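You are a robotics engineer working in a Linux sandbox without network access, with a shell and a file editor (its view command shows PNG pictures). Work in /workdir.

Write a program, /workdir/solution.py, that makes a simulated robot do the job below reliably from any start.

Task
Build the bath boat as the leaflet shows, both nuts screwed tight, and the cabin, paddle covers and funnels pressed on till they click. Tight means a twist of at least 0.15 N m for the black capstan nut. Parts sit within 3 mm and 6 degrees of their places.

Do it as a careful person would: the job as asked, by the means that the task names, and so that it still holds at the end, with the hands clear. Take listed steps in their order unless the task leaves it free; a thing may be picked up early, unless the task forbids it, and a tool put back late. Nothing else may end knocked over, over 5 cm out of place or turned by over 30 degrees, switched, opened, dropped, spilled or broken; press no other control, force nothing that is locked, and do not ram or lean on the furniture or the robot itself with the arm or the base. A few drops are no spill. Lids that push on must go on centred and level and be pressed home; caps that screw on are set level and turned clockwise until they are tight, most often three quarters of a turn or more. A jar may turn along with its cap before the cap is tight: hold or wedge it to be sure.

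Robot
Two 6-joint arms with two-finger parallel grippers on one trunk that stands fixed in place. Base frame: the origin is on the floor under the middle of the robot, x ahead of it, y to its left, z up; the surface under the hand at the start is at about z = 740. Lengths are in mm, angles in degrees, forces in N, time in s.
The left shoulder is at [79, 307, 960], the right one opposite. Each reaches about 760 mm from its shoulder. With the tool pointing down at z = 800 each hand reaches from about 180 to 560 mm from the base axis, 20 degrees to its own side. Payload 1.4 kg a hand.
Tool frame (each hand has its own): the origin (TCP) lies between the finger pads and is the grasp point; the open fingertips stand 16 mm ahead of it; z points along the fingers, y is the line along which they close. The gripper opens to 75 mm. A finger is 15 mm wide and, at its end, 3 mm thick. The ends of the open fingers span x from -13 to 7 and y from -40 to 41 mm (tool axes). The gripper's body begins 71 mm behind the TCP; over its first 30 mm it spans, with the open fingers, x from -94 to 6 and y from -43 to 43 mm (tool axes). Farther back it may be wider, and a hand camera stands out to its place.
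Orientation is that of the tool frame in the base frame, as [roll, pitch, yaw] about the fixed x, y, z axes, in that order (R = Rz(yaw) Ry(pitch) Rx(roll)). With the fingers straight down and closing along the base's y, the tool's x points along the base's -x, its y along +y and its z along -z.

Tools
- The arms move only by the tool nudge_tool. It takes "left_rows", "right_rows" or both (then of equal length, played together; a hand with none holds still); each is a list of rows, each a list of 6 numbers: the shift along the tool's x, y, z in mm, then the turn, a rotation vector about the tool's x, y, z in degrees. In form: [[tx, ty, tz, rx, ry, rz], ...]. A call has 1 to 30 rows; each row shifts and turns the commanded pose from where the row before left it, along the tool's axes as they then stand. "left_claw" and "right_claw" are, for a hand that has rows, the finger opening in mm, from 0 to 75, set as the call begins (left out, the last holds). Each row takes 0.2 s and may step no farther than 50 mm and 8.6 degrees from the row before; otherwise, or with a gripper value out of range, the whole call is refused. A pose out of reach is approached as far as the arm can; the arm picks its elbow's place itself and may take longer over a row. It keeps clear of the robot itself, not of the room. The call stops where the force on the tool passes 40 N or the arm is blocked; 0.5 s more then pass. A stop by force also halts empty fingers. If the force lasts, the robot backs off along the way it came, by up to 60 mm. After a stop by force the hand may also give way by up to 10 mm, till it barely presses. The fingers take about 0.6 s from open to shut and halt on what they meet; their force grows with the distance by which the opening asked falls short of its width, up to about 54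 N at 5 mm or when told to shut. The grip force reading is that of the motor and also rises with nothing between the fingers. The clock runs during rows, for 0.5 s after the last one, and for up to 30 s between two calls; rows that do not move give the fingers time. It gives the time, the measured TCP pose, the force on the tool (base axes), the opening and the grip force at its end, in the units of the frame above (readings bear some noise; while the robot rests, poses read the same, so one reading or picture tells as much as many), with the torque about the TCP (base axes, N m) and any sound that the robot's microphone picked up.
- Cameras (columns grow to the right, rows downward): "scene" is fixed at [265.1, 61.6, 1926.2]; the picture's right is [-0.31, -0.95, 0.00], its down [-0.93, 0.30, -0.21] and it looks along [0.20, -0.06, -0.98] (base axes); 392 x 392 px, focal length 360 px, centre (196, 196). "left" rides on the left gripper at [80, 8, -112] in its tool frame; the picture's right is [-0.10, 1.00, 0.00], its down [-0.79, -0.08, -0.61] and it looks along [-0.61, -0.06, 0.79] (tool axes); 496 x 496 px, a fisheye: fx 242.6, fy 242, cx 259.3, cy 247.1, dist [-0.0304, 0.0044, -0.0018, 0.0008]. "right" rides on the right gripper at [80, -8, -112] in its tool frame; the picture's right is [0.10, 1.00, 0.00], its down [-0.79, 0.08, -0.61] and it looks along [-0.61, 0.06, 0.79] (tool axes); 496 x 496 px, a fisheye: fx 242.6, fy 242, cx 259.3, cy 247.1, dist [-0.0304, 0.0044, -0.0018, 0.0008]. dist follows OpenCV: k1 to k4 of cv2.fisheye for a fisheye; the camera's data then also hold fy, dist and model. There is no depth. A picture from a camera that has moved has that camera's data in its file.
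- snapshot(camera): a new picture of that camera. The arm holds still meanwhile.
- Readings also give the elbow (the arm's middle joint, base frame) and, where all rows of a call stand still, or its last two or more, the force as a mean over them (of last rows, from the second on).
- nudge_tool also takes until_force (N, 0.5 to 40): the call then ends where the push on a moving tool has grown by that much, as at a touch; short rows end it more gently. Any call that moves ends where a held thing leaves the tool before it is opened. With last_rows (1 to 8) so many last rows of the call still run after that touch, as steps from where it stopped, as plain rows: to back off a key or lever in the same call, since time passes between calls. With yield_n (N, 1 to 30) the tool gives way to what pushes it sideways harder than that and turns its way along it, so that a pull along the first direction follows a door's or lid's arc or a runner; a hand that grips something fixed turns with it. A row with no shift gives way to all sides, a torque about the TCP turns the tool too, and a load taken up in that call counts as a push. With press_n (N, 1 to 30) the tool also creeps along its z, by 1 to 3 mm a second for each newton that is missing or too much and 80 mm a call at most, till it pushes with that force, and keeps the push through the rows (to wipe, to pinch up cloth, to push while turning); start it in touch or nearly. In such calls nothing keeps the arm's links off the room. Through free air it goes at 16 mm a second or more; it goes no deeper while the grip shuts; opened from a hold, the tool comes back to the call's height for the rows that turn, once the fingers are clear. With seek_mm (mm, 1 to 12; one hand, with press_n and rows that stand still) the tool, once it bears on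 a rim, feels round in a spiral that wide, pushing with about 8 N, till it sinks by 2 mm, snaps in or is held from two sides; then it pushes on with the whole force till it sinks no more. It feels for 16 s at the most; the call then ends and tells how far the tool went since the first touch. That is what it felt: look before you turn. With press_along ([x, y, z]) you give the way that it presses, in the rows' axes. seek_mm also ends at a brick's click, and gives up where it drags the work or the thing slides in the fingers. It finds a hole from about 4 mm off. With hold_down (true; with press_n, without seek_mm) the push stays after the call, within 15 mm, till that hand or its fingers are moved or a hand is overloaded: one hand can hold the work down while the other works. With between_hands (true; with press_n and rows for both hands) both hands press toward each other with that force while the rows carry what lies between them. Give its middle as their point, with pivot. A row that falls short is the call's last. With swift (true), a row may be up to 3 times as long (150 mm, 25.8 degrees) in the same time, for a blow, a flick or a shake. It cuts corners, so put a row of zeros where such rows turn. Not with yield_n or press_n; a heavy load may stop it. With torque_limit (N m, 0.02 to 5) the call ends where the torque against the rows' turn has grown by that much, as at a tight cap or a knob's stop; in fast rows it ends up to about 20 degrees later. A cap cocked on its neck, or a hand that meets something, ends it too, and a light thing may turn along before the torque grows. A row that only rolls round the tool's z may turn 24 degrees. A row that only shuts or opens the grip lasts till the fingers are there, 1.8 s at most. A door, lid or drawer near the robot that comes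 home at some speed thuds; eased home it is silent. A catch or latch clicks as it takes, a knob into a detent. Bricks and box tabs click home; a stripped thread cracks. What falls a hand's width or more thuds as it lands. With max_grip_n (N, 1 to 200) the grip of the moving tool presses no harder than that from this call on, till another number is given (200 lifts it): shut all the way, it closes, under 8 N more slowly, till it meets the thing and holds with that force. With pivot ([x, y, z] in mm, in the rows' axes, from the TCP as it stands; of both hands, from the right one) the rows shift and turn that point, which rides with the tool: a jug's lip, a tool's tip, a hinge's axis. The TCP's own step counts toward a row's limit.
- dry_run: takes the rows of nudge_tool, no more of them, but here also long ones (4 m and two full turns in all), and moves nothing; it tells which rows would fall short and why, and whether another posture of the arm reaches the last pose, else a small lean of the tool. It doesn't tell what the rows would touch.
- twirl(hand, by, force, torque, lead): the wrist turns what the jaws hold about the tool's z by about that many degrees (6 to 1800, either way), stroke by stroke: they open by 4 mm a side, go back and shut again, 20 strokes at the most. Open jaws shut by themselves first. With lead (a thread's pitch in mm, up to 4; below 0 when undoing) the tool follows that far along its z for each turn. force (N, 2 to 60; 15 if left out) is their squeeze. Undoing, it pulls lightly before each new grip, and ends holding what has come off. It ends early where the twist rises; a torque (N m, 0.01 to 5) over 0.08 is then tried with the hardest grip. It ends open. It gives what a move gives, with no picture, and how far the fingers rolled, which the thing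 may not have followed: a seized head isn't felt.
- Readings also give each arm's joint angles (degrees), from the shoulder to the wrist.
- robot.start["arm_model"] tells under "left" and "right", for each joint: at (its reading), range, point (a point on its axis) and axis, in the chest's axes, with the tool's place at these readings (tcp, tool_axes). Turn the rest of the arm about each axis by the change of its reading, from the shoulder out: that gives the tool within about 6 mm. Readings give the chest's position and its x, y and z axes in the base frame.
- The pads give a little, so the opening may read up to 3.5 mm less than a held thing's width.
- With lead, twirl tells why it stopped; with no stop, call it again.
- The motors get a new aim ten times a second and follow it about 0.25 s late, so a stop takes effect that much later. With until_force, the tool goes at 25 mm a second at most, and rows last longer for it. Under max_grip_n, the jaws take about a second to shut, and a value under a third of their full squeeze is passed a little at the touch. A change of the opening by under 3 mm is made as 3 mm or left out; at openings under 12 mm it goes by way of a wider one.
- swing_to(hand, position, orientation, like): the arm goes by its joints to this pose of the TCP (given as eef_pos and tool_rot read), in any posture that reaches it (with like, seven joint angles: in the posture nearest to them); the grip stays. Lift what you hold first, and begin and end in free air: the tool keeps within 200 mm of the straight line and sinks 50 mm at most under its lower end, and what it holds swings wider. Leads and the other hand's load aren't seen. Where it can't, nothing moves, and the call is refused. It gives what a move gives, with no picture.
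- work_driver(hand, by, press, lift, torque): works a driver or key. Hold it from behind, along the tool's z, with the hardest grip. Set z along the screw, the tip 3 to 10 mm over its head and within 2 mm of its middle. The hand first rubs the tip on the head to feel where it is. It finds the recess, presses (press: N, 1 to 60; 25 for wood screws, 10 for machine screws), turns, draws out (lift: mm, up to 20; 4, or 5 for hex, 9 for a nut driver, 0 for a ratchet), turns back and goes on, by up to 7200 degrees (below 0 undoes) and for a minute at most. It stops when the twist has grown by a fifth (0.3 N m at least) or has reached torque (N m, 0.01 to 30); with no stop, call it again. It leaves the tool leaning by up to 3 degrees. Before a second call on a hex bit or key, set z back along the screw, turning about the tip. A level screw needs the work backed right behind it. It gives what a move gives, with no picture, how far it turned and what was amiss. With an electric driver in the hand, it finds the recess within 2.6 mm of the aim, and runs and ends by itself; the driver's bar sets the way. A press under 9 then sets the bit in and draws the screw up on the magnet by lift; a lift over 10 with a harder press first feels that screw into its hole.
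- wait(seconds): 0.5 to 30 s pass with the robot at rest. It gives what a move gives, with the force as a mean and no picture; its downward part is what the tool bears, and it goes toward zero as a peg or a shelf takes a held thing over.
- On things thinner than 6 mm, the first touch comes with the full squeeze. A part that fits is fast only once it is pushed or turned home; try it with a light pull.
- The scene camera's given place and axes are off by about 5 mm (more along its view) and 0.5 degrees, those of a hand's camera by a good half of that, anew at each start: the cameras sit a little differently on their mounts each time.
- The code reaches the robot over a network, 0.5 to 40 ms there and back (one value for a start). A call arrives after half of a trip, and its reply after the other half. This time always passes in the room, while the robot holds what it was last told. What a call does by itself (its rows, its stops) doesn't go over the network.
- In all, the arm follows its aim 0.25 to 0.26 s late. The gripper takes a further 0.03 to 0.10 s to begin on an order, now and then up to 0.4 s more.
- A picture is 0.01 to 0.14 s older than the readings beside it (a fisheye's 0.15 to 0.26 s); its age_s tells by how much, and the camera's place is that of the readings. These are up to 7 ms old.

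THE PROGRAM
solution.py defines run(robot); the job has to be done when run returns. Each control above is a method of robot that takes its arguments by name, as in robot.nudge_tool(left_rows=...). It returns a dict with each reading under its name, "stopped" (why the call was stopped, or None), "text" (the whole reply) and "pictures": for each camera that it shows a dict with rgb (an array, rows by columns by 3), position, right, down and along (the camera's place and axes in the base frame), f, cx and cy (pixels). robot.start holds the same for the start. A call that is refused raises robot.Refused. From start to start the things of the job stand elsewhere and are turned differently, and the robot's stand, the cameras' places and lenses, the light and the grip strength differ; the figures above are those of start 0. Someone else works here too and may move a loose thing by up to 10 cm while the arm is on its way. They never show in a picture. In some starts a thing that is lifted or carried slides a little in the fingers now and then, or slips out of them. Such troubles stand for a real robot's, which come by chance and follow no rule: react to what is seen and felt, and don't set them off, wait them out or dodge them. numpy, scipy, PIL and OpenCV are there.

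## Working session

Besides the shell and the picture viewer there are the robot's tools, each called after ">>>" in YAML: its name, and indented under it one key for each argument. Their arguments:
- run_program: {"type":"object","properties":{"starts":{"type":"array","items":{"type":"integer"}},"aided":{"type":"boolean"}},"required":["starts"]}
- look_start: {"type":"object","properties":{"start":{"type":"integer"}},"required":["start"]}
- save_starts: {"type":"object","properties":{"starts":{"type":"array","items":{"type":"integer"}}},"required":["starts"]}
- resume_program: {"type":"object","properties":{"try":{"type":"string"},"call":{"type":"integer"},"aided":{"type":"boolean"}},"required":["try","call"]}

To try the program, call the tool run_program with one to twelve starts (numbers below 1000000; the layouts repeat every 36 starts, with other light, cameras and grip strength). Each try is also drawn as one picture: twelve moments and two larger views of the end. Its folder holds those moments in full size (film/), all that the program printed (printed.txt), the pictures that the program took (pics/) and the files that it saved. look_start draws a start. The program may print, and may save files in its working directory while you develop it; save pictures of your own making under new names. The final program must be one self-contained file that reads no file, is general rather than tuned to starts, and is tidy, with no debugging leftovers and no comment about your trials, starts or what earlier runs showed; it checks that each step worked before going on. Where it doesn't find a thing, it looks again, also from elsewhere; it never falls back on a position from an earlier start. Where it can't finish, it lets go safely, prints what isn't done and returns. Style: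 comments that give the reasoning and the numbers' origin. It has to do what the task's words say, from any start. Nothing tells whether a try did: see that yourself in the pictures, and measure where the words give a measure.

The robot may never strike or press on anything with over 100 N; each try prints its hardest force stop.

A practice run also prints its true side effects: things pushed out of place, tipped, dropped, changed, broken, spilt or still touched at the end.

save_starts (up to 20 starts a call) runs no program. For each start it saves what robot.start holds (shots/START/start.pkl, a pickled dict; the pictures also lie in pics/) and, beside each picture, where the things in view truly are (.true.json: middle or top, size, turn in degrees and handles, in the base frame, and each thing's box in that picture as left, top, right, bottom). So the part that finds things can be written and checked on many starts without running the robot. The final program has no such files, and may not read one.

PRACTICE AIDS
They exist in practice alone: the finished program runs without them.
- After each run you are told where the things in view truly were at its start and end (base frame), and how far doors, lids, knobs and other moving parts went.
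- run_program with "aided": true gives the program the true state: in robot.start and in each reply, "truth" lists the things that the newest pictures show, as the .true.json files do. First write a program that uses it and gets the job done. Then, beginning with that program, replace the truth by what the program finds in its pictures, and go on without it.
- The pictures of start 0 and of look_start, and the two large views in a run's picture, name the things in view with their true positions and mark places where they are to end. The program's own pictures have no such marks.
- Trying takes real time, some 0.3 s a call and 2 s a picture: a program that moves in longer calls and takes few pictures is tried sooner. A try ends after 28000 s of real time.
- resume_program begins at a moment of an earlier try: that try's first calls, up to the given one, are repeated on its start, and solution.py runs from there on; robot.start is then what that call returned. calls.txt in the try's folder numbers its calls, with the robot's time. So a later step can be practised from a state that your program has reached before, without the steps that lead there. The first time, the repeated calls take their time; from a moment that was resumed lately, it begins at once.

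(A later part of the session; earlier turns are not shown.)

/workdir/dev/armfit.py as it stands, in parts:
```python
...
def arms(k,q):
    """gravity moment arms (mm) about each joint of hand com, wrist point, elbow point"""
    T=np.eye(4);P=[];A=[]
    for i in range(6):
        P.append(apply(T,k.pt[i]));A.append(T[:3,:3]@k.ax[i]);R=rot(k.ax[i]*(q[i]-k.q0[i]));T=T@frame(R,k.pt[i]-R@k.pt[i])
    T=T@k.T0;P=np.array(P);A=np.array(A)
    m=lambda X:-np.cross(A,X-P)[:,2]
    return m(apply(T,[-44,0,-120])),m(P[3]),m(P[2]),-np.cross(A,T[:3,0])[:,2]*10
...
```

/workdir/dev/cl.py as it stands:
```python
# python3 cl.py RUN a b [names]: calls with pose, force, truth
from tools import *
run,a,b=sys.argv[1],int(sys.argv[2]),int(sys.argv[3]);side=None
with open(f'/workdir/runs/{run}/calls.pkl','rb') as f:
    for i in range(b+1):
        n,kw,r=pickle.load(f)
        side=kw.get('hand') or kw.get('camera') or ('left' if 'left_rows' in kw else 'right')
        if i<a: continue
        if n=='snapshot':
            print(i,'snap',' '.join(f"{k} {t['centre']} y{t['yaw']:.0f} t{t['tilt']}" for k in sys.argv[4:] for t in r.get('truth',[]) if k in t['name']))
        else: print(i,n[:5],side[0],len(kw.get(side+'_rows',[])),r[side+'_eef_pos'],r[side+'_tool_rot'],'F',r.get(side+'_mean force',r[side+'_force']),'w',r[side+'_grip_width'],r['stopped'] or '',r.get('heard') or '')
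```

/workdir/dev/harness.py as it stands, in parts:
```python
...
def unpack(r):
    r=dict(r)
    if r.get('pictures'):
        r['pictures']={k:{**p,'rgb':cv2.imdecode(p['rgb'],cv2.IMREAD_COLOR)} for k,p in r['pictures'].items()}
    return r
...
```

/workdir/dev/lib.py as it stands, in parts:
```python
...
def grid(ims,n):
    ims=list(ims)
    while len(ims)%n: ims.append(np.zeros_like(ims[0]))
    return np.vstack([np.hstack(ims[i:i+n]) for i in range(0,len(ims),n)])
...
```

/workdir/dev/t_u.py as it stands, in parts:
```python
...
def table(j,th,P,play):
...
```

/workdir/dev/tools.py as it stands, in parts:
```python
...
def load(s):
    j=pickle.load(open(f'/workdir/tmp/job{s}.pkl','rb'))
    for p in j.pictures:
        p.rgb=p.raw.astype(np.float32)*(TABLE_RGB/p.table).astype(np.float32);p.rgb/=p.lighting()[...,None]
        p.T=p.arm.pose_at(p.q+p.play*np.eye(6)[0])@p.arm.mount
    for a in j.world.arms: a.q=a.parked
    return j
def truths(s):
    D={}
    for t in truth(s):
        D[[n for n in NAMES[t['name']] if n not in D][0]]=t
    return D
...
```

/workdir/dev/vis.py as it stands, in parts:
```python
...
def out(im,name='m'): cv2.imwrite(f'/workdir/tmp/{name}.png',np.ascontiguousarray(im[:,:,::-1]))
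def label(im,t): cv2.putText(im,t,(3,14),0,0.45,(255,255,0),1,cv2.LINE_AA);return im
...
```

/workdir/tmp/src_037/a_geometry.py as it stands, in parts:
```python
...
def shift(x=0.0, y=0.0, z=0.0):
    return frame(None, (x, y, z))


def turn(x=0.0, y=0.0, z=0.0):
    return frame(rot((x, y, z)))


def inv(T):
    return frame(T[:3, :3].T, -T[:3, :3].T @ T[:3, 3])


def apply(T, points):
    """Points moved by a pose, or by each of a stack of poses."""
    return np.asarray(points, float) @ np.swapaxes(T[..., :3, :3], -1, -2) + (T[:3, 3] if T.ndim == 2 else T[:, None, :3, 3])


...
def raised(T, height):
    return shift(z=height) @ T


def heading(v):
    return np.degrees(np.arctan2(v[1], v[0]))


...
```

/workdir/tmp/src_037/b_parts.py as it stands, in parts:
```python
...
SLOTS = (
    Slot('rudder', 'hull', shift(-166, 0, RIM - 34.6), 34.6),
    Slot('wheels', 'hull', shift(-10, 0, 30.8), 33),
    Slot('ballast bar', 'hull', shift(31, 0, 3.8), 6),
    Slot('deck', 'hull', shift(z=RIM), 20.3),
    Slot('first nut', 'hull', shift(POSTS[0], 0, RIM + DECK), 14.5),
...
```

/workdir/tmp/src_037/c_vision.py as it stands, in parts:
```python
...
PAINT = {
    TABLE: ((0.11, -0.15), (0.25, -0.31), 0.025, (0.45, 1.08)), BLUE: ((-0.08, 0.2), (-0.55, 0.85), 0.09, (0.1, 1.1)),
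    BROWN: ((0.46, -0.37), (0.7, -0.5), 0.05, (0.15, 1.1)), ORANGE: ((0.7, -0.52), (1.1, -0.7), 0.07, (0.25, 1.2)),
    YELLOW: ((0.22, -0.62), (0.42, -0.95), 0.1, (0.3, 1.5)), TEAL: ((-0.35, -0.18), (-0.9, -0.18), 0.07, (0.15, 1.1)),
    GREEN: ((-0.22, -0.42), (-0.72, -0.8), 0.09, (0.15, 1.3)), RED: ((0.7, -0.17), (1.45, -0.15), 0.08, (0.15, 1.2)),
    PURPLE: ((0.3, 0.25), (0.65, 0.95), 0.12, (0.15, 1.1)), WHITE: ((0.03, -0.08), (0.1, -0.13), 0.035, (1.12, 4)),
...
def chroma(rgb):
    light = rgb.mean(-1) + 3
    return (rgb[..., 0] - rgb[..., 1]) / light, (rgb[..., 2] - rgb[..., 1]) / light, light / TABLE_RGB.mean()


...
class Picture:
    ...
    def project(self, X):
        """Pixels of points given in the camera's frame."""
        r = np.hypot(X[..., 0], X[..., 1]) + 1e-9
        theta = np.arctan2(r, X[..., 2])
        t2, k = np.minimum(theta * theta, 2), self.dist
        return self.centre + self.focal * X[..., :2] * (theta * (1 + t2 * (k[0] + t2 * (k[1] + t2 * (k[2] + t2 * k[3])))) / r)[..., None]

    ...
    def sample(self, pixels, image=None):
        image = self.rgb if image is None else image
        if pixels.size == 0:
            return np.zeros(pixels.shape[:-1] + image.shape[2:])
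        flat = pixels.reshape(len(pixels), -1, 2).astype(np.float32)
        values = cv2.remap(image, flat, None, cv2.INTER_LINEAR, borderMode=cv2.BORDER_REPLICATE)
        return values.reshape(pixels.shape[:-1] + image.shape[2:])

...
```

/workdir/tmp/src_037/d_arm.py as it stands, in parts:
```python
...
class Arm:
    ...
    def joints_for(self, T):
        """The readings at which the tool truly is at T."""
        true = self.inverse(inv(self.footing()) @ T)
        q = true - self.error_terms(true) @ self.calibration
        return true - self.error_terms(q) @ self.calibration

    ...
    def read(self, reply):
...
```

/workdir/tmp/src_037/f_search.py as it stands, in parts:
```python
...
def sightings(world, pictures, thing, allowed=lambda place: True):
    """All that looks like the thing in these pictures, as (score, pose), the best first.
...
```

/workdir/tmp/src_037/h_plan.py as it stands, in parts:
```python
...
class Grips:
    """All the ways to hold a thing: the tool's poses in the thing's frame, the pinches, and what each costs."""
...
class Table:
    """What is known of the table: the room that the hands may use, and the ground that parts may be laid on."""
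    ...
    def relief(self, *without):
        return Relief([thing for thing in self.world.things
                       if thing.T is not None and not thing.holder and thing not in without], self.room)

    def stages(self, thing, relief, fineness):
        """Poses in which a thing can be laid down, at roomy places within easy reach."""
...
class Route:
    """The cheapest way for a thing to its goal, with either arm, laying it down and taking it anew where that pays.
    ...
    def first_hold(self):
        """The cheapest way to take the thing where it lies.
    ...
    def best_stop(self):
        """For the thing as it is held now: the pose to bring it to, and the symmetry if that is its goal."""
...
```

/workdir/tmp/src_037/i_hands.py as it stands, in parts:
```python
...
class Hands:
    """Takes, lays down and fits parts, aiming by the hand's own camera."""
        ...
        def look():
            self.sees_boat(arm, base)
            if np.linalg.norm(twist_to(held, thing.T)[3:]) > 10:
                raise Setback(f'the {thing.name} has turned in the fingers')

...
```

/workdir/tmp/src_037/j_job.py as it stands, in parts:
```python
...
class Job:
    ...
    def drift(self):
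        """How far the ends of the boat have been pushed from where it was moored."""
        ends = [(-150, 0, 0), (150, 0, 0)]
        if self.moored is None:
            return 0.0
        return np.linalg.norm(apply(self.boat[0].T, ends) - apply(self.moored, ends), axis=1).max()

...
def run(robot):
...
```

View /workdir/tmp/m.png

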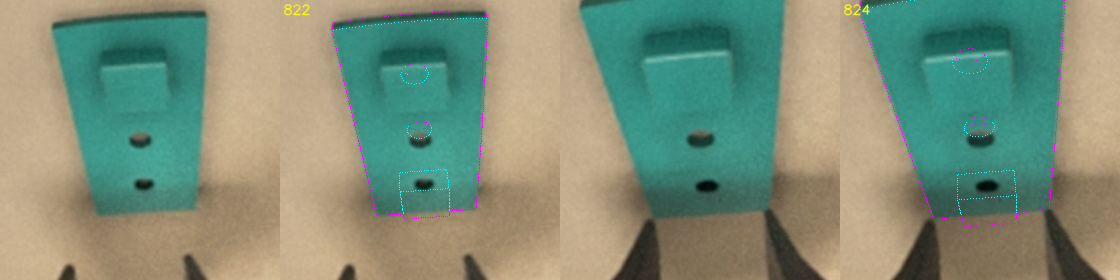

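```bash
cd /workdir/dev; export OMP_NUM_THREADS=1; ./lg 037_118 4 "hover|down|home" | grep -B2 "there" | cut -c1-150;  ./lg 037_118 4 | sed -n '/put ballast/,/found at/p' | cut -c1-150 | uniq | head -50; python3 cl.py 037_start118 186 312 "ballast" | grep -E "snap ball|^29[4-9]|^30" | awk '{ $1=$1; k=$0; sub(/^[0-9]+ /,"",k); if (k!=p) print; p=k }' | cut -c1-130 | tail -52
```

```text
 #222 see l bar 1.28/121 hull 1.17/745
 #223 see r hull 1.21/400 bar! 0.00/16
 there [-0.6 0.7 4.2] [-0.3 0.4 0.1] [-0.7 1.4 4]
--
 #255 see l bar 1.22/121 hull 1.18/742
 #256 see r hull 1.19/399 bar! 0.00/16
 there [0.1 0 4.3] [-0.1 -0.2 -0.2] [1.3 -0.8 4.6]
--
 #269 see l bar 1.17/121 hull 1.19/747
 #270 see r hull 1.18/395 bar! 0.00/14
 there [-0.1 -0 3.5] [0.1 -0.1 -0.1] [-0.6 1.2 2.9]
 put ballast bar at [256 -40] lean 1 call 294
 #296 see l bar 1.24/120
 #302 see l bar 1.16/166
 pick ballast bar right at [255 -39] lean 0 w 17.6 skew 0 cost 0.1 call 302
 #305 see r bar! 0.22/176
 SETBACK the ballast bar is not where it was
 find ballast bar call 308
 sightings ballast bar [(0.15, 161, 34, 749)]
 sightings ballast bar [(0.21, 161, 33, 749), (0.14, 144, -241, 749)]
 sightings ballast bar [(0.22, 161, 33, 749), (0.14, 144, -241, 749)]
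 sightings ballast bar [(0.21, 161, 33, 749), (0.14, 145, -241, 749)]
 sightings ballast bar [(0.2, 161, 36, 749), (0.14, 144, -241, 749)]
 sightings ballast bar [(0.19, 161, 35, 749), (0.14, 144, -241, 749)]
 sightings ballast bar [(0.27, 163, 48, 749), (0.14, 145, -241, 749)]
 sightings ballast bar [(0.27, 163, 48, 749), (0.14, 144, -241, 749)]
 sightings ballast bar [(0.22, 196, 1, 750), (0.18, 158, 20, 749), (0.14, 144, -241, 749)]
 SETBACK the ballast bar is nowhere to be seen
 find ballast bar call 339
 sightings ballast bar [(0.15, 161, 34, 749), (0.06, 119, -151, 749)]
 sightings ballast bar [(0.17, 144, -241, 749)]
 sightings ballast bar [(0.22, 195, 1, 750), (0.18, 158, 20, 749), (0.17, 144, -241, 749)]
 sightings ballast bar [(0.22, 195, 1, 750), (0.18, 158, 20, 750), (0.17, 144, -241, 749)]
 SETBACK the ballast bar is nowhere to be seen
 find ballast bar call 371
 sightings ballast bar [(0.23, 196, 2, 749), (0.16, 162, 34, 749), (0.09, 120, -148, 749)]
 sightings ballast bar [(0.26, 162, 33, 749), (0.23, 196, 2, 749), (0.16, 144, -242, 749)]
 sightings ballast bar [(0.26, 162, 34, 749), (0.23, 196, 2, 749), (0.16, 144, -242, 749)]
 sightings ballast bar [(0.25, 162, 33, 749), (0.23, 196, 2, 749), (0.16, 146, -242, 749)]
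 sightings ballast bar [(0.25, 162, 34, 749), (0.23, 196, 2, 749), (0.16, 144, -242, 749)]
 sightings ballast bar [(0.33, 162, 47, 749), (0.17, 196, 2, 749), (0.16, 144, -242, 749)]
 sightings ballast bar [(0.32, 162, 47, 749), (0.17, 196, 2, 749), (0.16, 144, -242, 749)]
 found at [163 48 750] up [0 0 1] call 397
187 snap ballast [372.0, -57.0, 793.0] y-96 t0
191 snap ballast [372.0, -49.0, 760.0] y-97 t1
194 snap ballast [375.0, -49.0, 760.0] y-97 t0
197 snap ballast [376.0, -49.0, 760.0] y-97 t0
201 snap ballast [375.0, -49.0, 760.0] y-97 t0
204 snap ballast [376.0, -50.0, 760.0] y-97 t0
207 snap ballast [376.0, -49.0, 760.0] y-97 t0
211 snap ballast [377.0, -48.0, 761.0] y-97 t0
215 snap ballast [377.0, -49.0, 760.0] y-97 t0
222 snap ballast [376.0, -48.0, 756.0] y-97 t0
225 snap ballast [376.0, -47.0, 760.0] y-97 t1
228 snap ballast [377.0, -47.0, 764.0] y-97 t1
232 snap ballast [375.0, -47.0, 762.0] y-97 t1
236 snap ballast [375.0, -45.0, 762.0] y-97 t2
239 snap ballast [377.0, -49.0, 764.0] y-97 t1
243 snap ballast [376.0, -49.0, 762.0] y-97 t1
247 snap ballast [376.0, -48.0, 761.0] y-97 t1
255 snap ballast [377.0, -48.0, 756.0] y-97 t1
258 snap ballast [376.0, -47.0, 758.0] y-97 t1
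261 snap ballast [377.0, -49.0, 766.0] y-97 t1
269 snap ballast [377.0, -48.0, 756.0] y-97 t1
272 snap ballast [376.0, -46.0, 760.0] y-97 t2
275 snap ballast [376.0, -44.0, 761.0] y-97 t2
278 snap ballast [378.0, -49.0, 766.0] y-97 t1
282 snap ballast [376.0, -48.0, 765.0] y-97 t1
286 snap ballast [378.0, -47.0, 764.0] y-97 t1
290 snap ballast [374.0, -45.0, 761.0] y-97 t1
294 nudge l 6 [369.9, -47.7, 791.7] [-178.4, -1.5, 82.8] F [-0.43, 0.4, -2.46] w 17.8
295 nudge l 18 [249.5, -52.6, 786.1] [-179.8, 0.3, 88.4] F [0.31, -0.01, -0.43] w 17.8
296 snap ballast [254.0, -45.0, 773.0] y-91 t1
297 nudge l 4 [244.8, -51.4, 766.1] [-179.6, 0.1, 88.2] F [-0.09, 0.8, -0.62] w 17.8
298 nudge l 4 [246.3, -50.6, 763.2] [-179.8, 0.2, 88.6] F [0.09, 0.11, 3.79] w 17.8
299 nudge l 2 [245.9, -50.5, 763.6] [-179.7, 0.1, 88.5] F [-0.55, -0.03, 0.31] w 27.8
300 nudge l 9 [245.9, -49.3, 810.4] [-179.5, -0.3, 88.8] F [-0.21, 0.01, -0.99] w 27.8
301 swing l 0 [246.9, -50.2, 812.1] [-179.6, -0.2, 88.9] F [0.0, -0.9, -0.2] w 27.8
302 snap ballast [249.0, -43.0, 750.0] y-91 t0
303 nudge l 27 [293.7, 350.8, 1052.0] [179.6, 13.8, -168.2] F [0.52, -0.05, 0.69] w 27.8
304 nudge r 24 [255.9, -50.8, 820.1] [179.9, -2.8, -92.9] F [0.03, 0.11, 0.66] w 34.8
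305 snap ballast [192.0, 0.0, 750.0] y-92 t0
306 swing r 0 [256.0, -51.1, 820.4] [179.8, -2.8, -93.1] F [1.3, 1.3, 0.1] w 34.8
307 nudge r 2 [255.6, -50.7, 820.2] [179.8, -2.8, -93.0] F [0.25, -0.19, -0.05] w 47.0
308 nudge r 6 [254.4, -54.7, 846.7] [179.3, -3.7, -93.1] F [-0.28, -0.13, -0.92] w 47.0
309 nudge r 19 [293.3, -66.8, 901.9] [-172.8, -16.7, 158.0] F [-1.13, -0.58, -0.6] w 74.8
310 snap ballast [192.0, 0.0, 750.0] y-92 t0
```

```bash
cd /workdir/dev; export OMP_NUM_THREADS=1; ls ../runs/037_start118/pics | grep png | awk -F_ '$1>=305 && $1<=340' | tr '\n' ' '; python3 - <<'E'
import cv2,glob,numpy as np
F=[f for f in sorted(glob.glob('/workdir/runs/037_start118/pics/*.png')) if 305<=int(f.split('/')[-1].split('_')[0])<=316][:4]
F+=[f for f in sorted(glob.glob('/workdir/runs/037_start118/pics/*.png')) if int(f.split('/')[-1].split('_')[0]) in (255,256)]
ims=[cv2.resize(cv2.imread(f),(400,400),interpolation=cv2.INTER_AREA) for f in F];ims+=[0*ims[0]]*(6-len(ims))
cv2.imwrite('/workdir/tmp/m.png',np.vstack([np.hstack(ims[:3]),np.hstack(ims[3:])]))
E
```

```text
306_left.png 307_right.png 309_left.png 310_right.png 312_left.png 313_right.png 315_left.png 316_right.png 319_left.png 320_right.png 323_left.png 324_right.png 327_left.png 328_right.png 334_left.png 340_left.png 
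```

View /workdir/tmp/m.png

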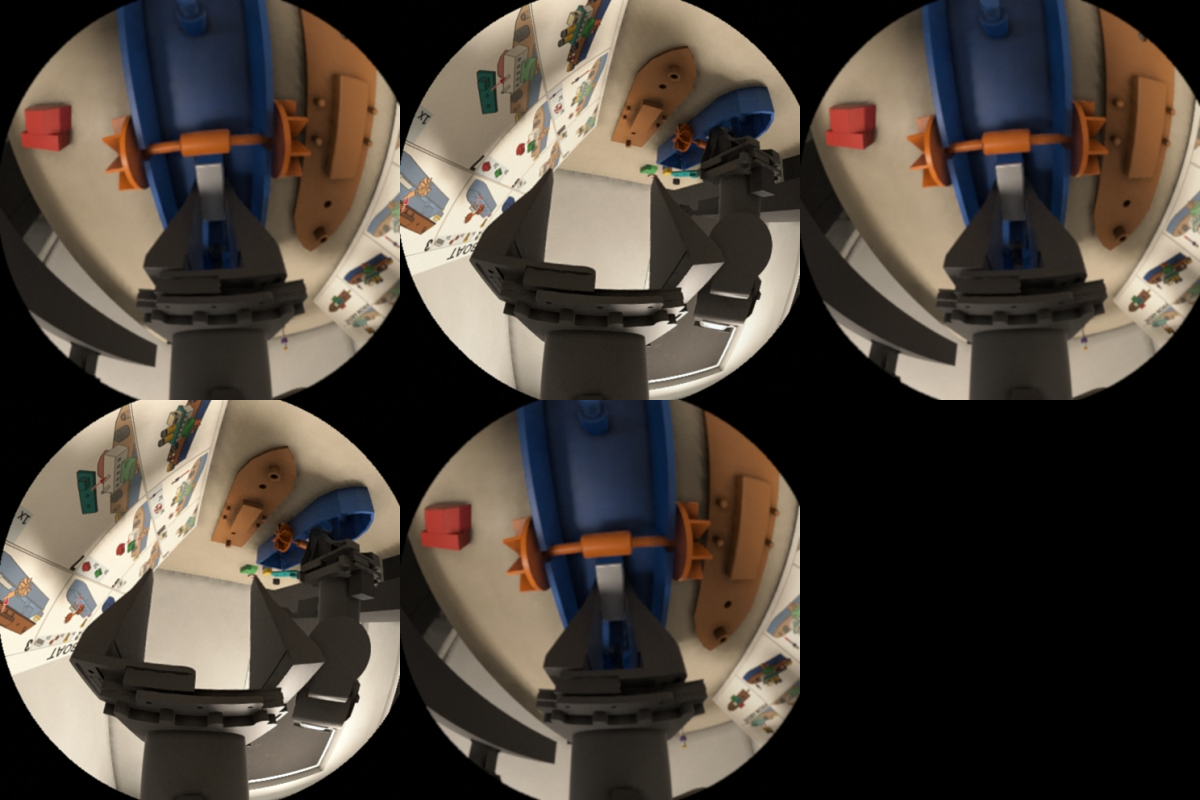

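```bash
cd /workdir/dev; export OMP_NUM_THREADS=1; cat > sn.py <<'E'
# python3 sn.py RUN a b [max]: the snapshots between two calls
from tools import *
def snaps(run,a,b):
    with open(f'/workdir/runs/{run}/calls.pkl','rb') as f:
        for i in range(b+1):
            n,kw,r=pickle.load(f)
            if i>=a and n=='snapshot': yield i,kw['camera'],unpack(r)['pictures'][kw['camera']]
if __name__=='__main__':
    ims=[label(cv2.resize(p['rgb'],(380,380),interpolation=cv2.INTER_AREA),str(i)) for i,s,p in snaps(sys.argv[1],int(sys.argv[2]),int(sys.argv[3]))][:int(sys.argv[4]) if len(sys.argv)>4 else 3]
    out(grid(ims,3))
E
python3 sn.py 037_start118 305 316; cat t_find.py | head -40; sed -n 1,94p ../src/c_vision.py
```

```text
from vis import *
from g_motion import *
class R:
    def snapshot(self,camera): return self.start
things=kit()
for s in range(8):
    r=R();r.start=pickle.load(open(f'/workdir/shots/{s}/start.pkl','rb'))
    w=World(r,things)
    for arm in w.arms:
        pic=w.look(arm);t0=time.time();f=w.observe(pic)
        S=sightings(w,pic,things[0]);print(s,arm.side,f and round(f.score,2),[(round(a,2),T[:3,3].round(),round(heading(T[:3,0]))) for a,T in S],[(t['centre'],t['yaw']) for t in truth(s) if 'hull' in t['name']],round(time.time()-t0,2))
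print(len(BODY_POINTS),len(finger_points(3)))
for d in (250,300,400):
  for x in (300,450,560):
    print(d,x,len(viewpoints(arm,np.array([x,80,760.]),d,860)))
from a_geometry import *

# -------------------------------------------------------------------- vision

TABLE_Z = 740.0
TABLE_RGB = np.array([170.0, 150.0, 123.0])   # pictures are scaled so that the table has this colour

# Chroma is red - green and blue - green, both over the brightness. Sheen and shade move a paint along
# a line in it. Per colour: that line's two ends, the spread about it, and the range of brightness (table: 1).
PAINT = {
    TABLE: ((0.11, -0.15), (0.25, -0.31), 0.025, (0.45, 1.08)), BLUE: ((-0.08, 0.2), (-0.55, 0.85), 0.09, (0.1, 1.1)),
    BROWN: ((0.46, -0.37), (0.7, -0.5), 0.05, (0.15, 1.1)), ORANGE: ((0.7, -0.52), (1.1, -0.7), 0.07, (0.25, 1.2)),
    YELLOW: ((0.22, -0.62), (0.42, -0.95), 0.1, (0.3, 1.5)), TEAL: ((-0.35, -0.18), (-0.9, -0.18), 0.07, (0.15, 1.1)),
    GREEN: ((-0.22, -0.42), (-0.72, -0.8), 0.09, (0.15, 1.3)), RED: ((0.7, -0.17), (1.45, -0.15), 0.08, (0.15, 1.2)),
    PURPLE: ((0.3, 0.25), (0.65, 0.95), 0.12, (0.15, 1.1)), WHITE: ((0.03, -0.08), (0.1, -0.13), 0.035, (1.12, 4)),
    CREAM: ((0.03, -0.12), (0.17, -0.3), 0.035, (1.2, 4)), STEEL: ((-0.02, -0.03), (0.08, -0.1), 0.025, (0.85, 4)),
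    BLACK: ((0.05, -0.06), (0.2, -0.24), 0.04, (0.0, 0.43)), WOOD: ((0.33, -0.33), (0.48, -0.42), 0.04, (0.25, 1.2)),
    PANE: ((-0.05, -0.02), (-0.4, 0.25), 0.06, (0.1, 0.75)), HAND: ((0.07, -0.08), (0.23, -0.26), 0.04, (0.0, 0.48)),
    SHADED: ((0.02, -0.06), (0.25, -0.31), 0.04, (0.35, 4)),
}
NEUTRAL = PALE + (BLACK, HAND, STRIPED, SHADED)
TONE = np.zeros(SHADED + 2)   # 1: brighter than whatever borders on it, -1: darker
TONE[[WHITE, CREAM]], TONE[[BLACK, HAND, PANE]] = 1, -1


def chroma(rgb):
    light = rgb.mean(-1) + 3
    return (rgb[..., 0] - rgb[..., 1]) / light, (rgb[..., 2] - rgb[..., 1]) / light, light / TABLE_RGB.mean()


def likeness(features, colour, lenient=False):
    """0 to 1: how well pixels match a colour. Lenient, it lets deep shade pass, and sheen that halves the chroma."""
    if colour == GLARE:
        return np.full(features[0].shape, 0.8)
    if colour == STRIPED:   # red, white, and the pink that blur makes of the two
        return np.maximum(likeness(features, RED, True), likeness((*features[:2], features[2] + 0.5), WHITE, lenient))
    u, v, light = features
    if colour == BLACK:   # it may gleam, and is a plain grey then
        light = np.where(u - v < 0.2, np.minimum(light, np.maximum(0.3, light - 0.55)), light)
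    (u0, v0), (u1, v1), spread, (darkest, brightest) = PAINT[colour]
    grain = 0.006 / light   # dark pixels are grainier
    if lenient:
        u0, v0, spread, grain = (u0 + 0.06) / 2, (v0 - 0.06) / 2, 1.25 * spread, 2.5 * grain
        darkest, brightest = 0.3 * darkest, 1.4 * brightest
    u, v, du, dv = u - u0, v - v0, u1 - u0, v1 - v0
    along = np.clip((u * du + v * dv) / (du * du + dv * dv), 0, 1)
    off = ((u - along * du) ** 2 + (v - along * dv) ** 2) / (spread + grain) ** 2
    off = off + (np.maximum(np.maximum(darkest - light, light - brightest), 0) / 0.06) ** 2
    return 1 / (1 + off * off / 8)


class Picture:
    """One picture with its lens. self.T is the camera's pose (x right, y down, z ahead)."""

    def __init__(self, data, usual=TABLE_RGB):
        self.focal = np.array([data['f'], data['fy']], float)
        self.centre = np.array([data['cx'], data['cy']], float)
        self.dist = np.array(data['dist'], float)
        axes = Rotation.from_matrix(np.c_[data['right'], data['down'], data['along']]).as_matrix()
        self.T = frame(axes, data['position'])
        self.raw = np.asarray(data['rgb'])
        self.size = self.raw.shape[0]
        self.table = self.table_colour(usual)
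        gain = (TABLE_RGB / self.table).astype(np.float32)
        self.rgb = self.raw * gain
        self.rgb[(self.raw > 248).all(-1)] = 255 * gain.min()   # burnt out, so there is no cast to undo
        self.rgb /= self.lighting()[..., None]
        self.maps = {}

    def table_colour(self, usual):
        """The median colour where the middle of the table is in view: it undoes colour cast and exposure."""
        pixels = np.stack(np.meshgrid(*[np.arange(0, self.size, 5)] * 2), -1).reshape(-1, 2)
        x, y, _ = self.on_plane(pixels, TABLE_Z).T
        rgb = self.raw[pixels[:, 1], pixels[:, 0]].astype(float)
        u, v, light = chroma(rgb)
        table = (np.abs(x - 460) < 170) & (np.abs(y) < 450) & (np.hypot(u - 0.15, v + 0.2) < 0.15) & (light > 0.5)
        return np.median(rgb[table], axis=0) if table.sum() > 150 else usual

    def lighting(self):
        """How bright the table is round each pixel: this takes out the arm's soft shadow."""
        u, v, light = chroma(cv2.resize(self.rgb, None, fx=0.25, fy=0.25, interpolation=cv2.INTER_AREA))
        weight, local = likeness((u, v, np.minimum(light, 1)), TABLE), 1.0
        for above in (1.5, 1.15, 1.12, 1.12):
            w = (weight * (light < above * local) * (light > 0.72 * local)).astype(np.float32)
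            local = (cv2.GaussianBlur(w * light, (0, 0), 6) + 0.02) / (cv2.GaussianBlur(w, (0, 0), 6) + 0.02)
        return cv2.resize(local.astype(np.float32), (self.size, self.size))

    def on_plane(self, pixels, z):
        """Where the rays through these pixels meet a level plane; far off if they don't."""
        rays = self.rays(pixels) @ self.T[:3, :3].T
        return self.T[:3, 3] + rays * ((z - self.T[2, 3]) / np.minimum(rays[..., 2:], -0.02))

    def project(self, X):
        """Pixels of points given in the camera's frame."""
```

View /workdir/tmp/m.png

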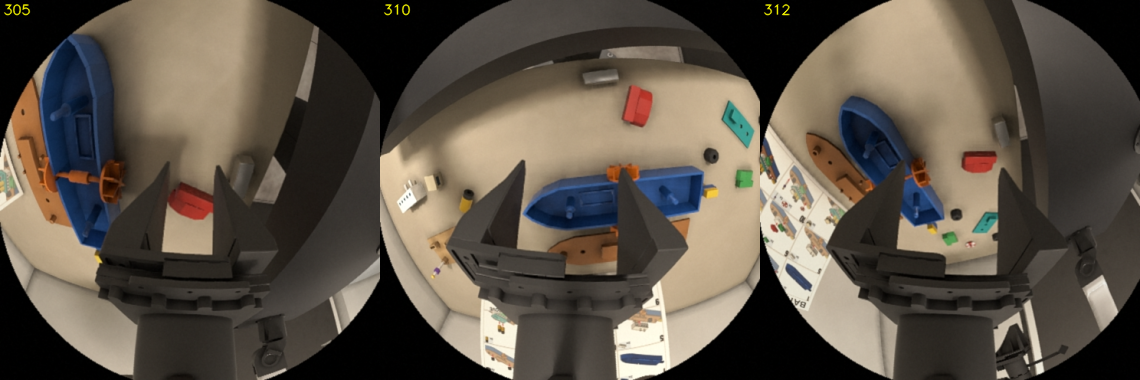

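```bash
cd /workdir/dev; export OMP_NUM_THREADS=1; for r in ../runs/03[37]_start*; do n=$(basename $r | sed 's/_start/_/'); echo $n $(./lg $n 4 | grep -E "held|there|vantage|SETBACK|insert" | sed -E 's/ insert ballast bar//;s/call [0-9]+//;s/ held: span [0-9.]+ pinch \[[^ ]+ [^ ]+ ([^]]+)\] planned \[[^ ]+ [^ ]+ ([^]]+)\].*/p\1\/\2/;s/ there \[[^ ]+ [^ ]+ ([^]]+)\].*/T\1/;s/ vantage [0-9]+ \[ ?([0-9]+).*/v\1/;s/SETBACK.*/SB/') h$(./lg $n 4 | grep -c hover); done; grep -n "def way_down" -A60 ../src/d_arm.py
```

```text
033_72 p7.4/8 p11.2/11 lean 10 v36 T-0.2 h6
033_73 SB p10.8/11 lean 10 v34 T1.2 h4
033_74 p6.8/8 lean 0 v15 T0.3 h3
033_75 p17/8 p6.9/8 lean 0 v13 T2.8 h4
033_76 p10.7/11 lean 10 v38 T-0.3 h14
033_77 p12.6/11 lean 10 v3 T-0.9 h2
033_78 p11.4/11 lean 40 v51 T0.8 h3
033_79 p8.8/8 lean 0 v20 T1.1 SB p7.3/8 lean 0 v10 T3.1 T3.3 T0.6 SB SB p10.8/11 lean 10 v25 SB lean 8 v23 T0.6 h30
033_80 p6.4/8 lean 1 v8 T0.7 h7
033_81 p7.5/8 lean 0 v17 T-0.8 h5
033_82 p7.6/8 lean 0 v12 T1.3 h7
033_83 p7.6/8 p14/11 lean 12 v37 T0 h2
037_108 p7.1/8 p11.5/11 lean 11 v34 T1.1 h5
037_109 p8.7/8 p7.4/8 lean 0 v18 T-0.7 h2
037_110 p7.2/8 lean 0 v14 T2.7 h5
037_115 p9.9/11 lean 10 v26 T0.7 h5
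037_118 p6.6/8 lean 0 v27 T4.2 T4.3 T3.5 SB SB SB SB SB SB SB SB SB SB SB SB SB SB SB SB h20
037_85 SB p6.6/8 lean 0 v14 T0 h6
037_86 p7.7/8 lean 1 v11 T2.9 SB p8.3/8 lean 0 v11 T-1.2 h28
037_87 p7.7/8 lean 1 v22 T3.2 SB p7.6/8 lean 0 v25 SB lean 0 v24 T2.7 h28
037_88 p5.7/8 lean 0 v24 T-0.4 h4
037_89 p11.3/8 lean 1 v21 T0.4 h3
037_90 p7/8 lean 1 v20 T-0.1 h5
037_91 p10/11 lean 0 v23 T0.2 h2
232:    def way_down(self, T, aside=(0, 0, 0)):
233-        """The way that each joint is to go in a stroke down onto T.
234-
235-        Joints that have no part in the stroke are dragged all the same, so that they land alike each time.
236-        It then begins some mm off the vertical: as near to aside as may be.
237-        """
238-        q, above = self.joints_for(np.array([T, raised(T, 6)]))
239-        ways = np.where(np.abs(q - above) > 0.1, np.sign(q - above), list(product((1, -1), repeat=6)))
240-        return ways[np.argmin(np.linalg.norm(RUN_UP * ways @ self.jacobian(q)[:2].T + aside[:2], axis=1))]
241-
242-    def come_down(self, T, way, lead):
243-        """Rise, and come down onto T with every joint dragged along at the edge of its dead band.
244-
245-        lead is by how much the command is expected to end ahead of the joints. Returns by how much it did.
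246-        """
247-        q, above = (self.joints_for(twisted(raised(T, height), -self.wobble)) for height in (0, 6))
248-        q[0], above[0] = q[0] + YAW_PLAY * way[0], above[0] + YAW_PLAY * way[0]
249-        top = above + lead - way * (2 * DEAD_BAND + RUN_UP)
250-        self.follow([top] * 2 + list(np.linspace(top, above + lead, 4)[1:]) + list(np.linspace(above, q, 4)[1:] + lead))
251-        self.play = -YAW_PLAY * way[0]
252-        return self.command - self.q
253-
254-    def go_on(self, drop, way):
255-        """Carry a stroke on downward. Joints that have no part in that get slack, so that they stay."""
256-        change = self.inverse(raised(self.forward(self.true_joints(self.q)), -drop)) - self.true_joints(self.q)
257-        slack = np.where(np.abs(change) < 0.1, -way * DEAD_BAND, 0)
258-        self.follow(list(self.command + slack + np.outer([1 / 3, 2 / 3, 1], change)))
259-
260-    def sweep(self, T, angle=0.0, force=0.0, **options):
261-        """Go straight to T, turning by an angle about the vertical on the way, and pressing down till the end."""
262-        start = self.pose()
263-        twist = twist_to(start, frame(rot(-angle * UP) @ T[:3, :3], T[:3, 3]))
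264-        path = self.joints_for(np.array([
265-            twisted(twisted(start, k * twist - self.wobble), np.r_[0, 0, 0, k * angle * UP])
266-            for k in np.linspace(0, 1, int(max(abs(angle) / 7.5, np.linalg.norm(twist[:3]) / 6)) + 2)]))
267-        lead, commands = 0.0, [self.command] * (2 if 'claw' in options else 0)
268-        for before, q in zip(path, path[1:]):
269-            lead = np.where(np.abs(q - before) > 0.05, np.sign(q - before) * DEAD_BAND, lead)
270-            commands.append(q + lead + self.spring(q, force))
271-        self.follow(commands + [path[-1] + lead], rest=1, **options)
272-
273-    def settle(self, T, tolerance=1.0, point=(0, 0, 10), turn_tolerance=1.0, tries=5):
274-        """Bring the tool to T, judged at a point given in the tool's frame, unless it comes to bear on something."""
275-        goal = apply(T, point)
276-        for _ in range(tries):
277-            here = self.pose()
278-            miss = apply(here, point) - goal
279-            if (np.linalg.norm(miss * [1, 1, 0.6]) < tolerance
280-                    and np.linalg.norm(twist_to(here, T)[3:]) < turn_tolerance):
281-                return
282-            self.step_to(T, goal, slack=0.4 * tolerance)
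283-            if self.force[2] > 8:
284-                return
```

```bash
cd /workdir/dev; export OMP_NUM_THREADS=1; ./lg 037_86 4 "see |sightings" | cut -c1-100 | head -48; python3 cl.py 037_start86 160 250 ballast hull | grep "snap ball" | awk '{ k=$0; sub(/^[0-9]+ /,"",k); if (k!=p) print; p=k }' | sed 's/snap ballast//;s/\.0//g' | head -22
```

```text
== 4 ballast bar call 146
 pick ballast bar right at [381 -316] lean 0 w 17.6 skew 0 cost 0.1 call 146
 held: span 17.6 pinch [-1.5 0 7.7] planned [0 0 8] turned [0.1 -1 -0.1]
 insert ballast bar lean 1 call 156
 vantage 61 [11 715] 1.0 372 208
 aside [-1.2 -7.9 0] [1 1 1 -1 1 -1]
 hover [0 0] [-1.2 -0.4 -0.5] [0.2 0.3 -0.2] [0.3 -0.2 -0.5]
 down [-1.1 -0.2 -0.3] [-1 -0.5 3.7]
 hover [0 0] [-0.5 -0.7 1.3] [0.1 0 0.1] [0.3 0.1 -0.9]
 down [-1.2 -1.2 -1] [-0.2 -0.7 2.5]
 hover [0 0] [-0.5 0.4 2.5] [0.2 -0 -0.1] [0.6 0.3 -0.3]
 down [-1.3 -0.2 -0.7] [-0.5 -0.1 3.2]
 hover [0.2 0] [-0.3 -1.2 1.5] [-0.2 -0.1 0] [-0.4 -0.5 -0.7]
 down [0.9 0.3 -1.6] [-0.2 -0.8 1.1]
 hover [0.2 0] [0.4 0.5 2.5] [0.1 -0.2 0] [-0.3 -0.7 -0.5]
 down [-1 -0.4 -1.1] [-0.5 -1.1 2.5]
 hover [0 0] [0.5 0.5 2.9] [-0.1 -0.2 -0.2] [-0.3 0.1 -0.7]
 down [-0.8 -0.5 -0.9] [-0.3 -0.6 3.5]
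 hover [0 -0.2] [-0.3 1.5 2.1] [0.3 0 0.2] [0.1 -0 -0.8]
 down [-1.3 0.8 -1.2] [0 -0.9 3.7]
 hover [0 -0.2] [-0.1 -1.7 3.2] [-0.3 0.4 -0] [-0.8 -1.2 -0.8]
 down [1.8 0.4 -1.3] [0.5 0 2.9]
 hover [0 -0.2] [-1.9 -2.3 3.6] [-0.4 0.4 -0.1] [-0.6 -0.8 -1]
 hover [0 -0.2] [1.3 1.4 3.1] [0 -0.2 -0.1] [0.4 -0.1 -0.5]
 down [0.2 0.8 -2.7] [-0.1 -0.2 1.8]
 home [0.3 0.8 4.2] [0.1 0.8 4.5]
 home [0.7 0.9 4.2] [-1 0.8 5.6]
 home [1 0.7 4.2] [-1 0.7 7.3]
 there [0.8 0.8 2.9] [-0.5 -0.2 -0.2] [-0.1 -0.6 1.7]
 misfit 2 [0.4 -2.5 2.4 -4.8 0.2 -0.1]
 misfit 3 [0.4 -2.2 2.2 -6 -0 -0.5]
 misfit 4 [0.6 -2 2.2 -6.1 -0.3 -0.3]
 misfit 5 [0.7 -2.1 2.3 -6.5 -0.4 -0.1]
 SETBACK the ballast bar does not sit right
 pick ballast bar right at [384 -57] lean 6 w 17.6 skew 0 cost 0.1 call 221
 held: span 17.6 pinch [-0.3 0 8.3] planned [0 0 8] turned [-0.1 0.2 0.2]
 insert ballast bar lean 0 call 229
 vantage 62 [11 718] 1.0 373 208
 aside [-0 -8 0] [1 1 1 -1 1 -1]
 hover [0 0] [-0.9 -1 -0.1] [0.3 0.2 -0.1] [0.3 -0.2 -0.5]
 down [-1.8 -1.2 -0.9] [-0.9 -0.8 2.7]
 hover [0 0] [0.3 -0.1 2.4] [0.1 0.4 -0.1] [0.3 0.1 -0.8]
 down [-0.8 -0.5 -1.1] [0.6 -0.1 2.4]
 hover [-0.2 0] [-0.2 0.9 4] [-0.1 -0.3 0] [0.2 0.2 -0.5]
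 down [-1.1 0.1 -0.8] [-0.2 -0.8 3.7]
 hover [-0.2 0] [-0.8 0.9 2.5] [0.2 -0 -0.2] [-0.1 -0.4 -0.9]
 down [-2.1 -0.2 -0.4] [0 -0.6 4.7]
 hover [0 -0.2] [0 -1.3 2] [0.1 0.2 -0.2] [-0.1 -0.6 -0.7]
160  [380, -70, 796] y-98 t0 hull [387, -17, 770] y-97 t0
163  [380, -66, 761] y-97 t1 hull [387, -17, 770] y-97 t0
167  [380, -66, 763] y-97 t1 hull [387, -17, 770] y-97 t0
171  [380, -65, 765] y-97 t1 hull [387, -17, 770] y-97 t0
175  [381, -67, 764] y-97 t2 hull [387, -17, 770] y-97 t0
179  [381, -65, 765] y-97 t1 hull [387, -17, 770] y-97 t0
187  [381, -64, 765] y-97 t1 hull [387, -17, 770] y-97 t0
191  [381, -68, 766] y-97 t2 hull [387, -17, 770] y-97 t0
195  [379, -68, 766] y-97 t2 hull [387, -17, 770] y-97 t0
198  [382, -64, 766] y-97 t1 hull [387, -17, 770] y-97 t0
205  [382, -65, 759] y-97 t2 hull [387, -17, 770] y-97 t0
210  [382, -65, 757] y-97 t7 hull [387, -17, 770] y-97 t0
229  [383, -65, 785] y-97 t7 hull [387, -17, 770] y-97 t0
232  [382, -72, 795] y-97 t1 hull [387, -17, 770] y-97 t0
236  [380, -66, 762] y-97 t1 hull [387, -17, 770] y-97 t0
240  [382, -66, 764] y-97 t1 hull [387, -17, 770] y-97 t0
244  [381, -65, 766] y-97 t1 hull [387, -17, 770] y-97 t0
248  [380, -65, 765] y-97 t1 hull [387, -17, 770] y-97 t0
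```

```bash
cd /workdir/dev; export OMP_NUM_THREADS=1; cat >> tools.py <<'E'
def state(run,step):
    """The job as it stood after a step of a run."""
    st=pickle.load(open(f'/workdir/runs/{run}/state{step}.pkl','rb'))
    job=Job(SimpleNamespace(start=pickle.load(open('/workdir/shots/0/start.pkl','rb'))));job.world.P=st['P'];job.world.table=st['table']
    for a,v in zip(job.world.arms,st['arms']): vars(a).update(v)
    for t in job.things:
        if t.name in st['things']: t.T=st['things'][t.name];t.stands,t.lost=st['more'][t.name]
    job.table=Table.__new__(Table);vars(job.table).update(st['tab']);job.table.world=job.world
    job.boat[:]=[job.part[n] for n in st['boat']];job.hands=Hands(job.world,job.table,job.boat);job.moored=st['moored']
    return job
def pictures_of(job,run,a,b):
    P=[]
    with open(f'/workdir/runs/{run}/calls.pkl','rb') as f:
        for i in range(b+1):
            n,kw,r=pickle.load(f)
            if i<a-3 or not isinstance(r,dict): continue
            if n=='snapshot':
                if i>=a:
                    job.world.robot=SimpleNamespace(snapshot=lambda camera:unpack(r));P.append(job.world.look(job.world.arms[kw['camera']=='right']));P[-1].n=i
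            elif 'left_eef_pos' in r:
                for arm in job.world.arms: arm.read(r)
    return P
E
cat > t_bar.py <<'E'
from tools import *
import glob,contextlib,io
j=state('037_start118',3);P=pictures_of(j,'037_start118',309,338);bar=j.part['ballast bar']
V=[((-0.02, -0.03), (0.08, -0.1), 0.025, (0.85, 4)),((-0.02, -0.03), (0.08, -0.1), 0.025, (0.6, 4)),((-0.02, -0.03), (0.08, -0.1), 0.025, (0.45, 4))]
for p in P[:4]:
    px=p.project(apply(inv(p.T),np.array([(195,y,759.) for y in (-15,0,15)])));print(p.n,np.round(chroma(p.sample(px)),2).T.tolist())
def show(S): return [(round(float(s),2),*apply(T,bar.shape.middle)[:2].astype(int).tolist()) for s,T in S[:3]]
for v in V:
    PAINT[STEEL]=v
    for p in P: p.maps.pop(STEEL,None)
    print(v[3],show(sightings(j.world,P[:3],bar)),show(sightings(j.world,P,bar)))
E
python3 t_bar.py
```

```text
310 [[0.08, -0.11, 0.68], [0.08, -0.12, 0.67], [0.08, -0.12, 0.67]]
312 [[0.08, -0.07, 0.66], [0.07, -0.09, 0.63], [0.07, -0.09, 0.63]]
314 [[0.08, -0.08, 0.6], [0.08, -0.08, 0.54], [0.1, -0.09, 0.65]]
316 [[0.0, 0.0, 0.02], [0.0, 0.0, 0.02], [0.0, 0.0, 0.02]]
(0.85, 4) [(0.21, 161, 34), (0.14, 145, -241), (0.14, 882, -78)] [(0.22, 196, 1), (0.18, 158, 20), (0.14, 145, -241)]
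(0.6, 4) [(0.82, 195, 3), (0.14, 144, -241), (0.14, 882, -78)] [(0.82, 195, 3), (0.21, 161, 33), (0.15, 648, -99)]
(0.45, 4) [(0.83, 195, 3), (0.17, 145, -241), (0.14, 882, -78)] [(0.83, 195, 3), (0.3, 115, 13), (0.27, 116, -6)]
```

```bash
cd /workdir/dev; export OMP_NUM_THREADS=1; cat > t_bar2.py <<'E'
from tools import *
import glob
for f in sorted(glob.glob('/workdir/tmp/job0*_start*.pkl')):
    run=f.split('job')[1][:-4];j=load(run);bar=j.part['ballast bar'];s=int(run.split('start')[1])%36;c=truths(s).get('ballast bar',{}).get('centre',[0,0,0])
    o=[]
    for lo in (0.85,0.55):
        PAINT[STEEL]=PAINT[STEEL][:3]+((lo,4),)
        for p in j.pictures: p.maps.pop(STEEL,None)
        S=sightings(j.world,j.pictures,bar);o.append([(round(float(s),2),'OK' if np.linalg.norm(apply(T,bar.shape.middle)-c)<20 else apply(T,bar.shape.middle)[:2].astype(int).tolist()) for s,T in S[:2]])
    print(run,*o,flush=True)
E
python3 t_bar2.py > ../tmp/bar2.txt 2>&1 &
cat > t_d89.py <<'E'
from tools import *
j=state('037_start89',4);d=j.part['deck'];print(d.T[:3,3],heading(d.T[:,0]),'leaf',j.part['leaflet'].T[:3,3],heading(j.part['leaflet'].T[:,0]))
R=j.table.relief(d);print([len(j.table.stages(d,R,f)) for f in (1,2)])
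g=Grips(d);goal=j.part['hull'].T@SLOTS[3].T
print(Route(j.table,d,g,goal).first_hold().cost)
L=j.part['leaflet'].T;j.part['leaflet'].T=None;print('no leaflet',Route(j.table,d,g,goal).first_hold().cost);j.part['leaflet'].T=L
R=j.table.relief();im=np.dstack([j.table.ground*120,j.table.reserved*120,j.table.room*80]).astype(np.uint8);im[R.height>740]=255
cv2.imwrite('/workdir/tmp/m.png',im[::-1,::-1])
j=state('037_start88',15);print(j.part['hull'].T[:3,3],heading(j.part['hull'].T[:,0]),j.moored[:3,3],heading(j.moored[:,0]),j.drift())
E
python3 t_d89.py; wait; cat ../tmp/bar2.txt
```

```text
[660.59 -82.61 739.75] -97.21080301186558 leaf [765.  20. 740.] -12.0
[50, 130]
inf
no leaflet inf
[390.42 -50.82 740.32] 124.3539359043272 [386.29 -48.17 740.1 ] 119.91507155550867 14.408584085437818
028_start1 [(0.86, 'OK'), (0.24, [365, -156])] [(0.86, 'OK'), (0.24, [365, -156])]
028_start10 [(0.81, 'OK'), (0.2, [545, -324])] [(0.81, 'OK'), (0.25, [427, 553])]
028_start2 [(0.78, 'OK'), (0.35, [548, -269])] [(0.78, 'OK'), (0.35, [548, -269])]
028_start3 [(0.84, 'OK'), (0.29, [264, -127])] [(0.84, 'OK'), (0.35, [154, 170])]
028_start4 [(0.81, 'OK'), (0.29, [719, 257])] [(0.81, 'OK'), (0.1, [261, 241])]
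028_start6 [(0.62, 'OK'), (0.4, [402, -348])] [(0.63, 'OK'), (0.4, [402, -348])]
028_start7 [(0.81, 'OK'), (0.54, [345, -215])] [(0.81, 'OK'), (0.55, [345, -215])]
028_start8 [(0.78, 'OK'), (0.37, [458, -24])] [(0.78, 'OK'), (0.37, [458, -24])]
029_start11 [(0.77, 'OK'), (0.26, [227, -28])] [(0.77, 'OK'), (0.23, [417, 464])]
029_start12 [(0.77, 'OK'), (0.38, [253, 49])] [(0.78, 'OK'), (0.39, [253, 49])]
029_start13 [(0.86, 'OK'), (0.44, [366, -207])] [(0.86, 'OK'), (0.37, [161, -58])]
029_start14 [(0.75, 'OK'), (0.31, [502, -536])] [(0.75, 'OK'), (0.35, [484, -543])]
029_start15 [(0.8, 'OK'), (0.55, [432, 59])] [(0.8, 'OK'), (0.55, [432, 59])]
029_start4 [(0.82, 'OK')] [(0.82, 'OK'), (0.29, [690, -490])]
029_start8 [(0.85, 'OK'), (0.51, [436, -24])] [(0.85, 'OK'), (0.51, [436, -24])]
029_start9 [(0.77, 'OK'), (0.39, [265, 627])] [(0.77, 'OK'), (0.39, [265, 627])]
```

View /workdir/tmp/m.png

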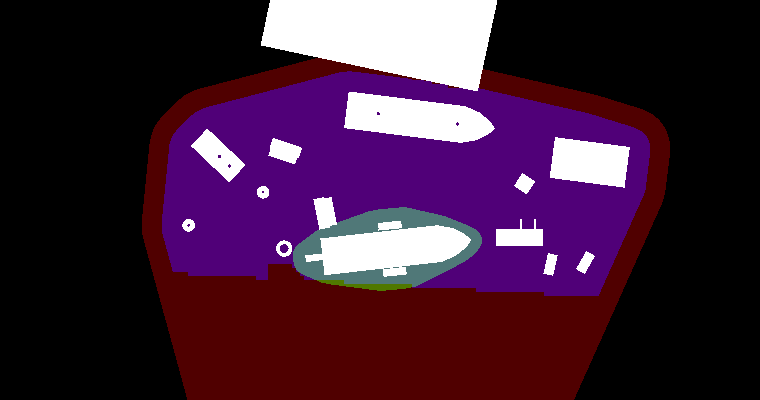

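```bash
cd /workdir/dev; export OMP_NUM_THREADS=1; cat > t_d89.py <<'E'
from tools import *
j=state('037_start89',4);d=j.part['deck'];d.T=shift(540,-108,740)@turn(z=-61)
g=Grips(d);goal=j.part['hull'].T@SLOTS[3].T
h=Route(j.table,d,g,goal).first_hold();arm=h.arm;T=d.T@h.pose;print(h.cost,arm.shoulder,arm.joints_for(T).round(),arm.joints_for(raised(T,50)).round())
d.T=inv(T)@d.T;d.holder=arm;arm.opening=arm.span=h.width;arm.held=d;arm.planned=h
r=Route(j.table,d,g,None);print(r.best_stop().cost,len(r.stages))
print(sorted({(*P[:2,3].round().astype(int).tolist(),) for P in r.stages}))
E
python3 t_d89.py
```

```text
1.3353035482230053 [  60.2 -299.9  960. ] [ 27.  69.  46.  67.  88. -91.] [ 27.  67.  39.  75.  88. -91.]
inf 130
[(520, -136), (556, -88), (556, -52), (556, -16), (568, -160), (580, -124), (592, -184), (592, -88), (592, -52), (592, -4), (592, 32), (604, -148), (616, -208), (616, -112), (616, -28), (616, 56), (628, -172), (628, -76), (628, 8), (628, 92), (640, -136), (652, -196), (652, -100), (652, -52), (652, -16), (652, 32), (652, 68), (664, -160), (676, -76), (676, 8), (676, 104), (688, 56)]
```

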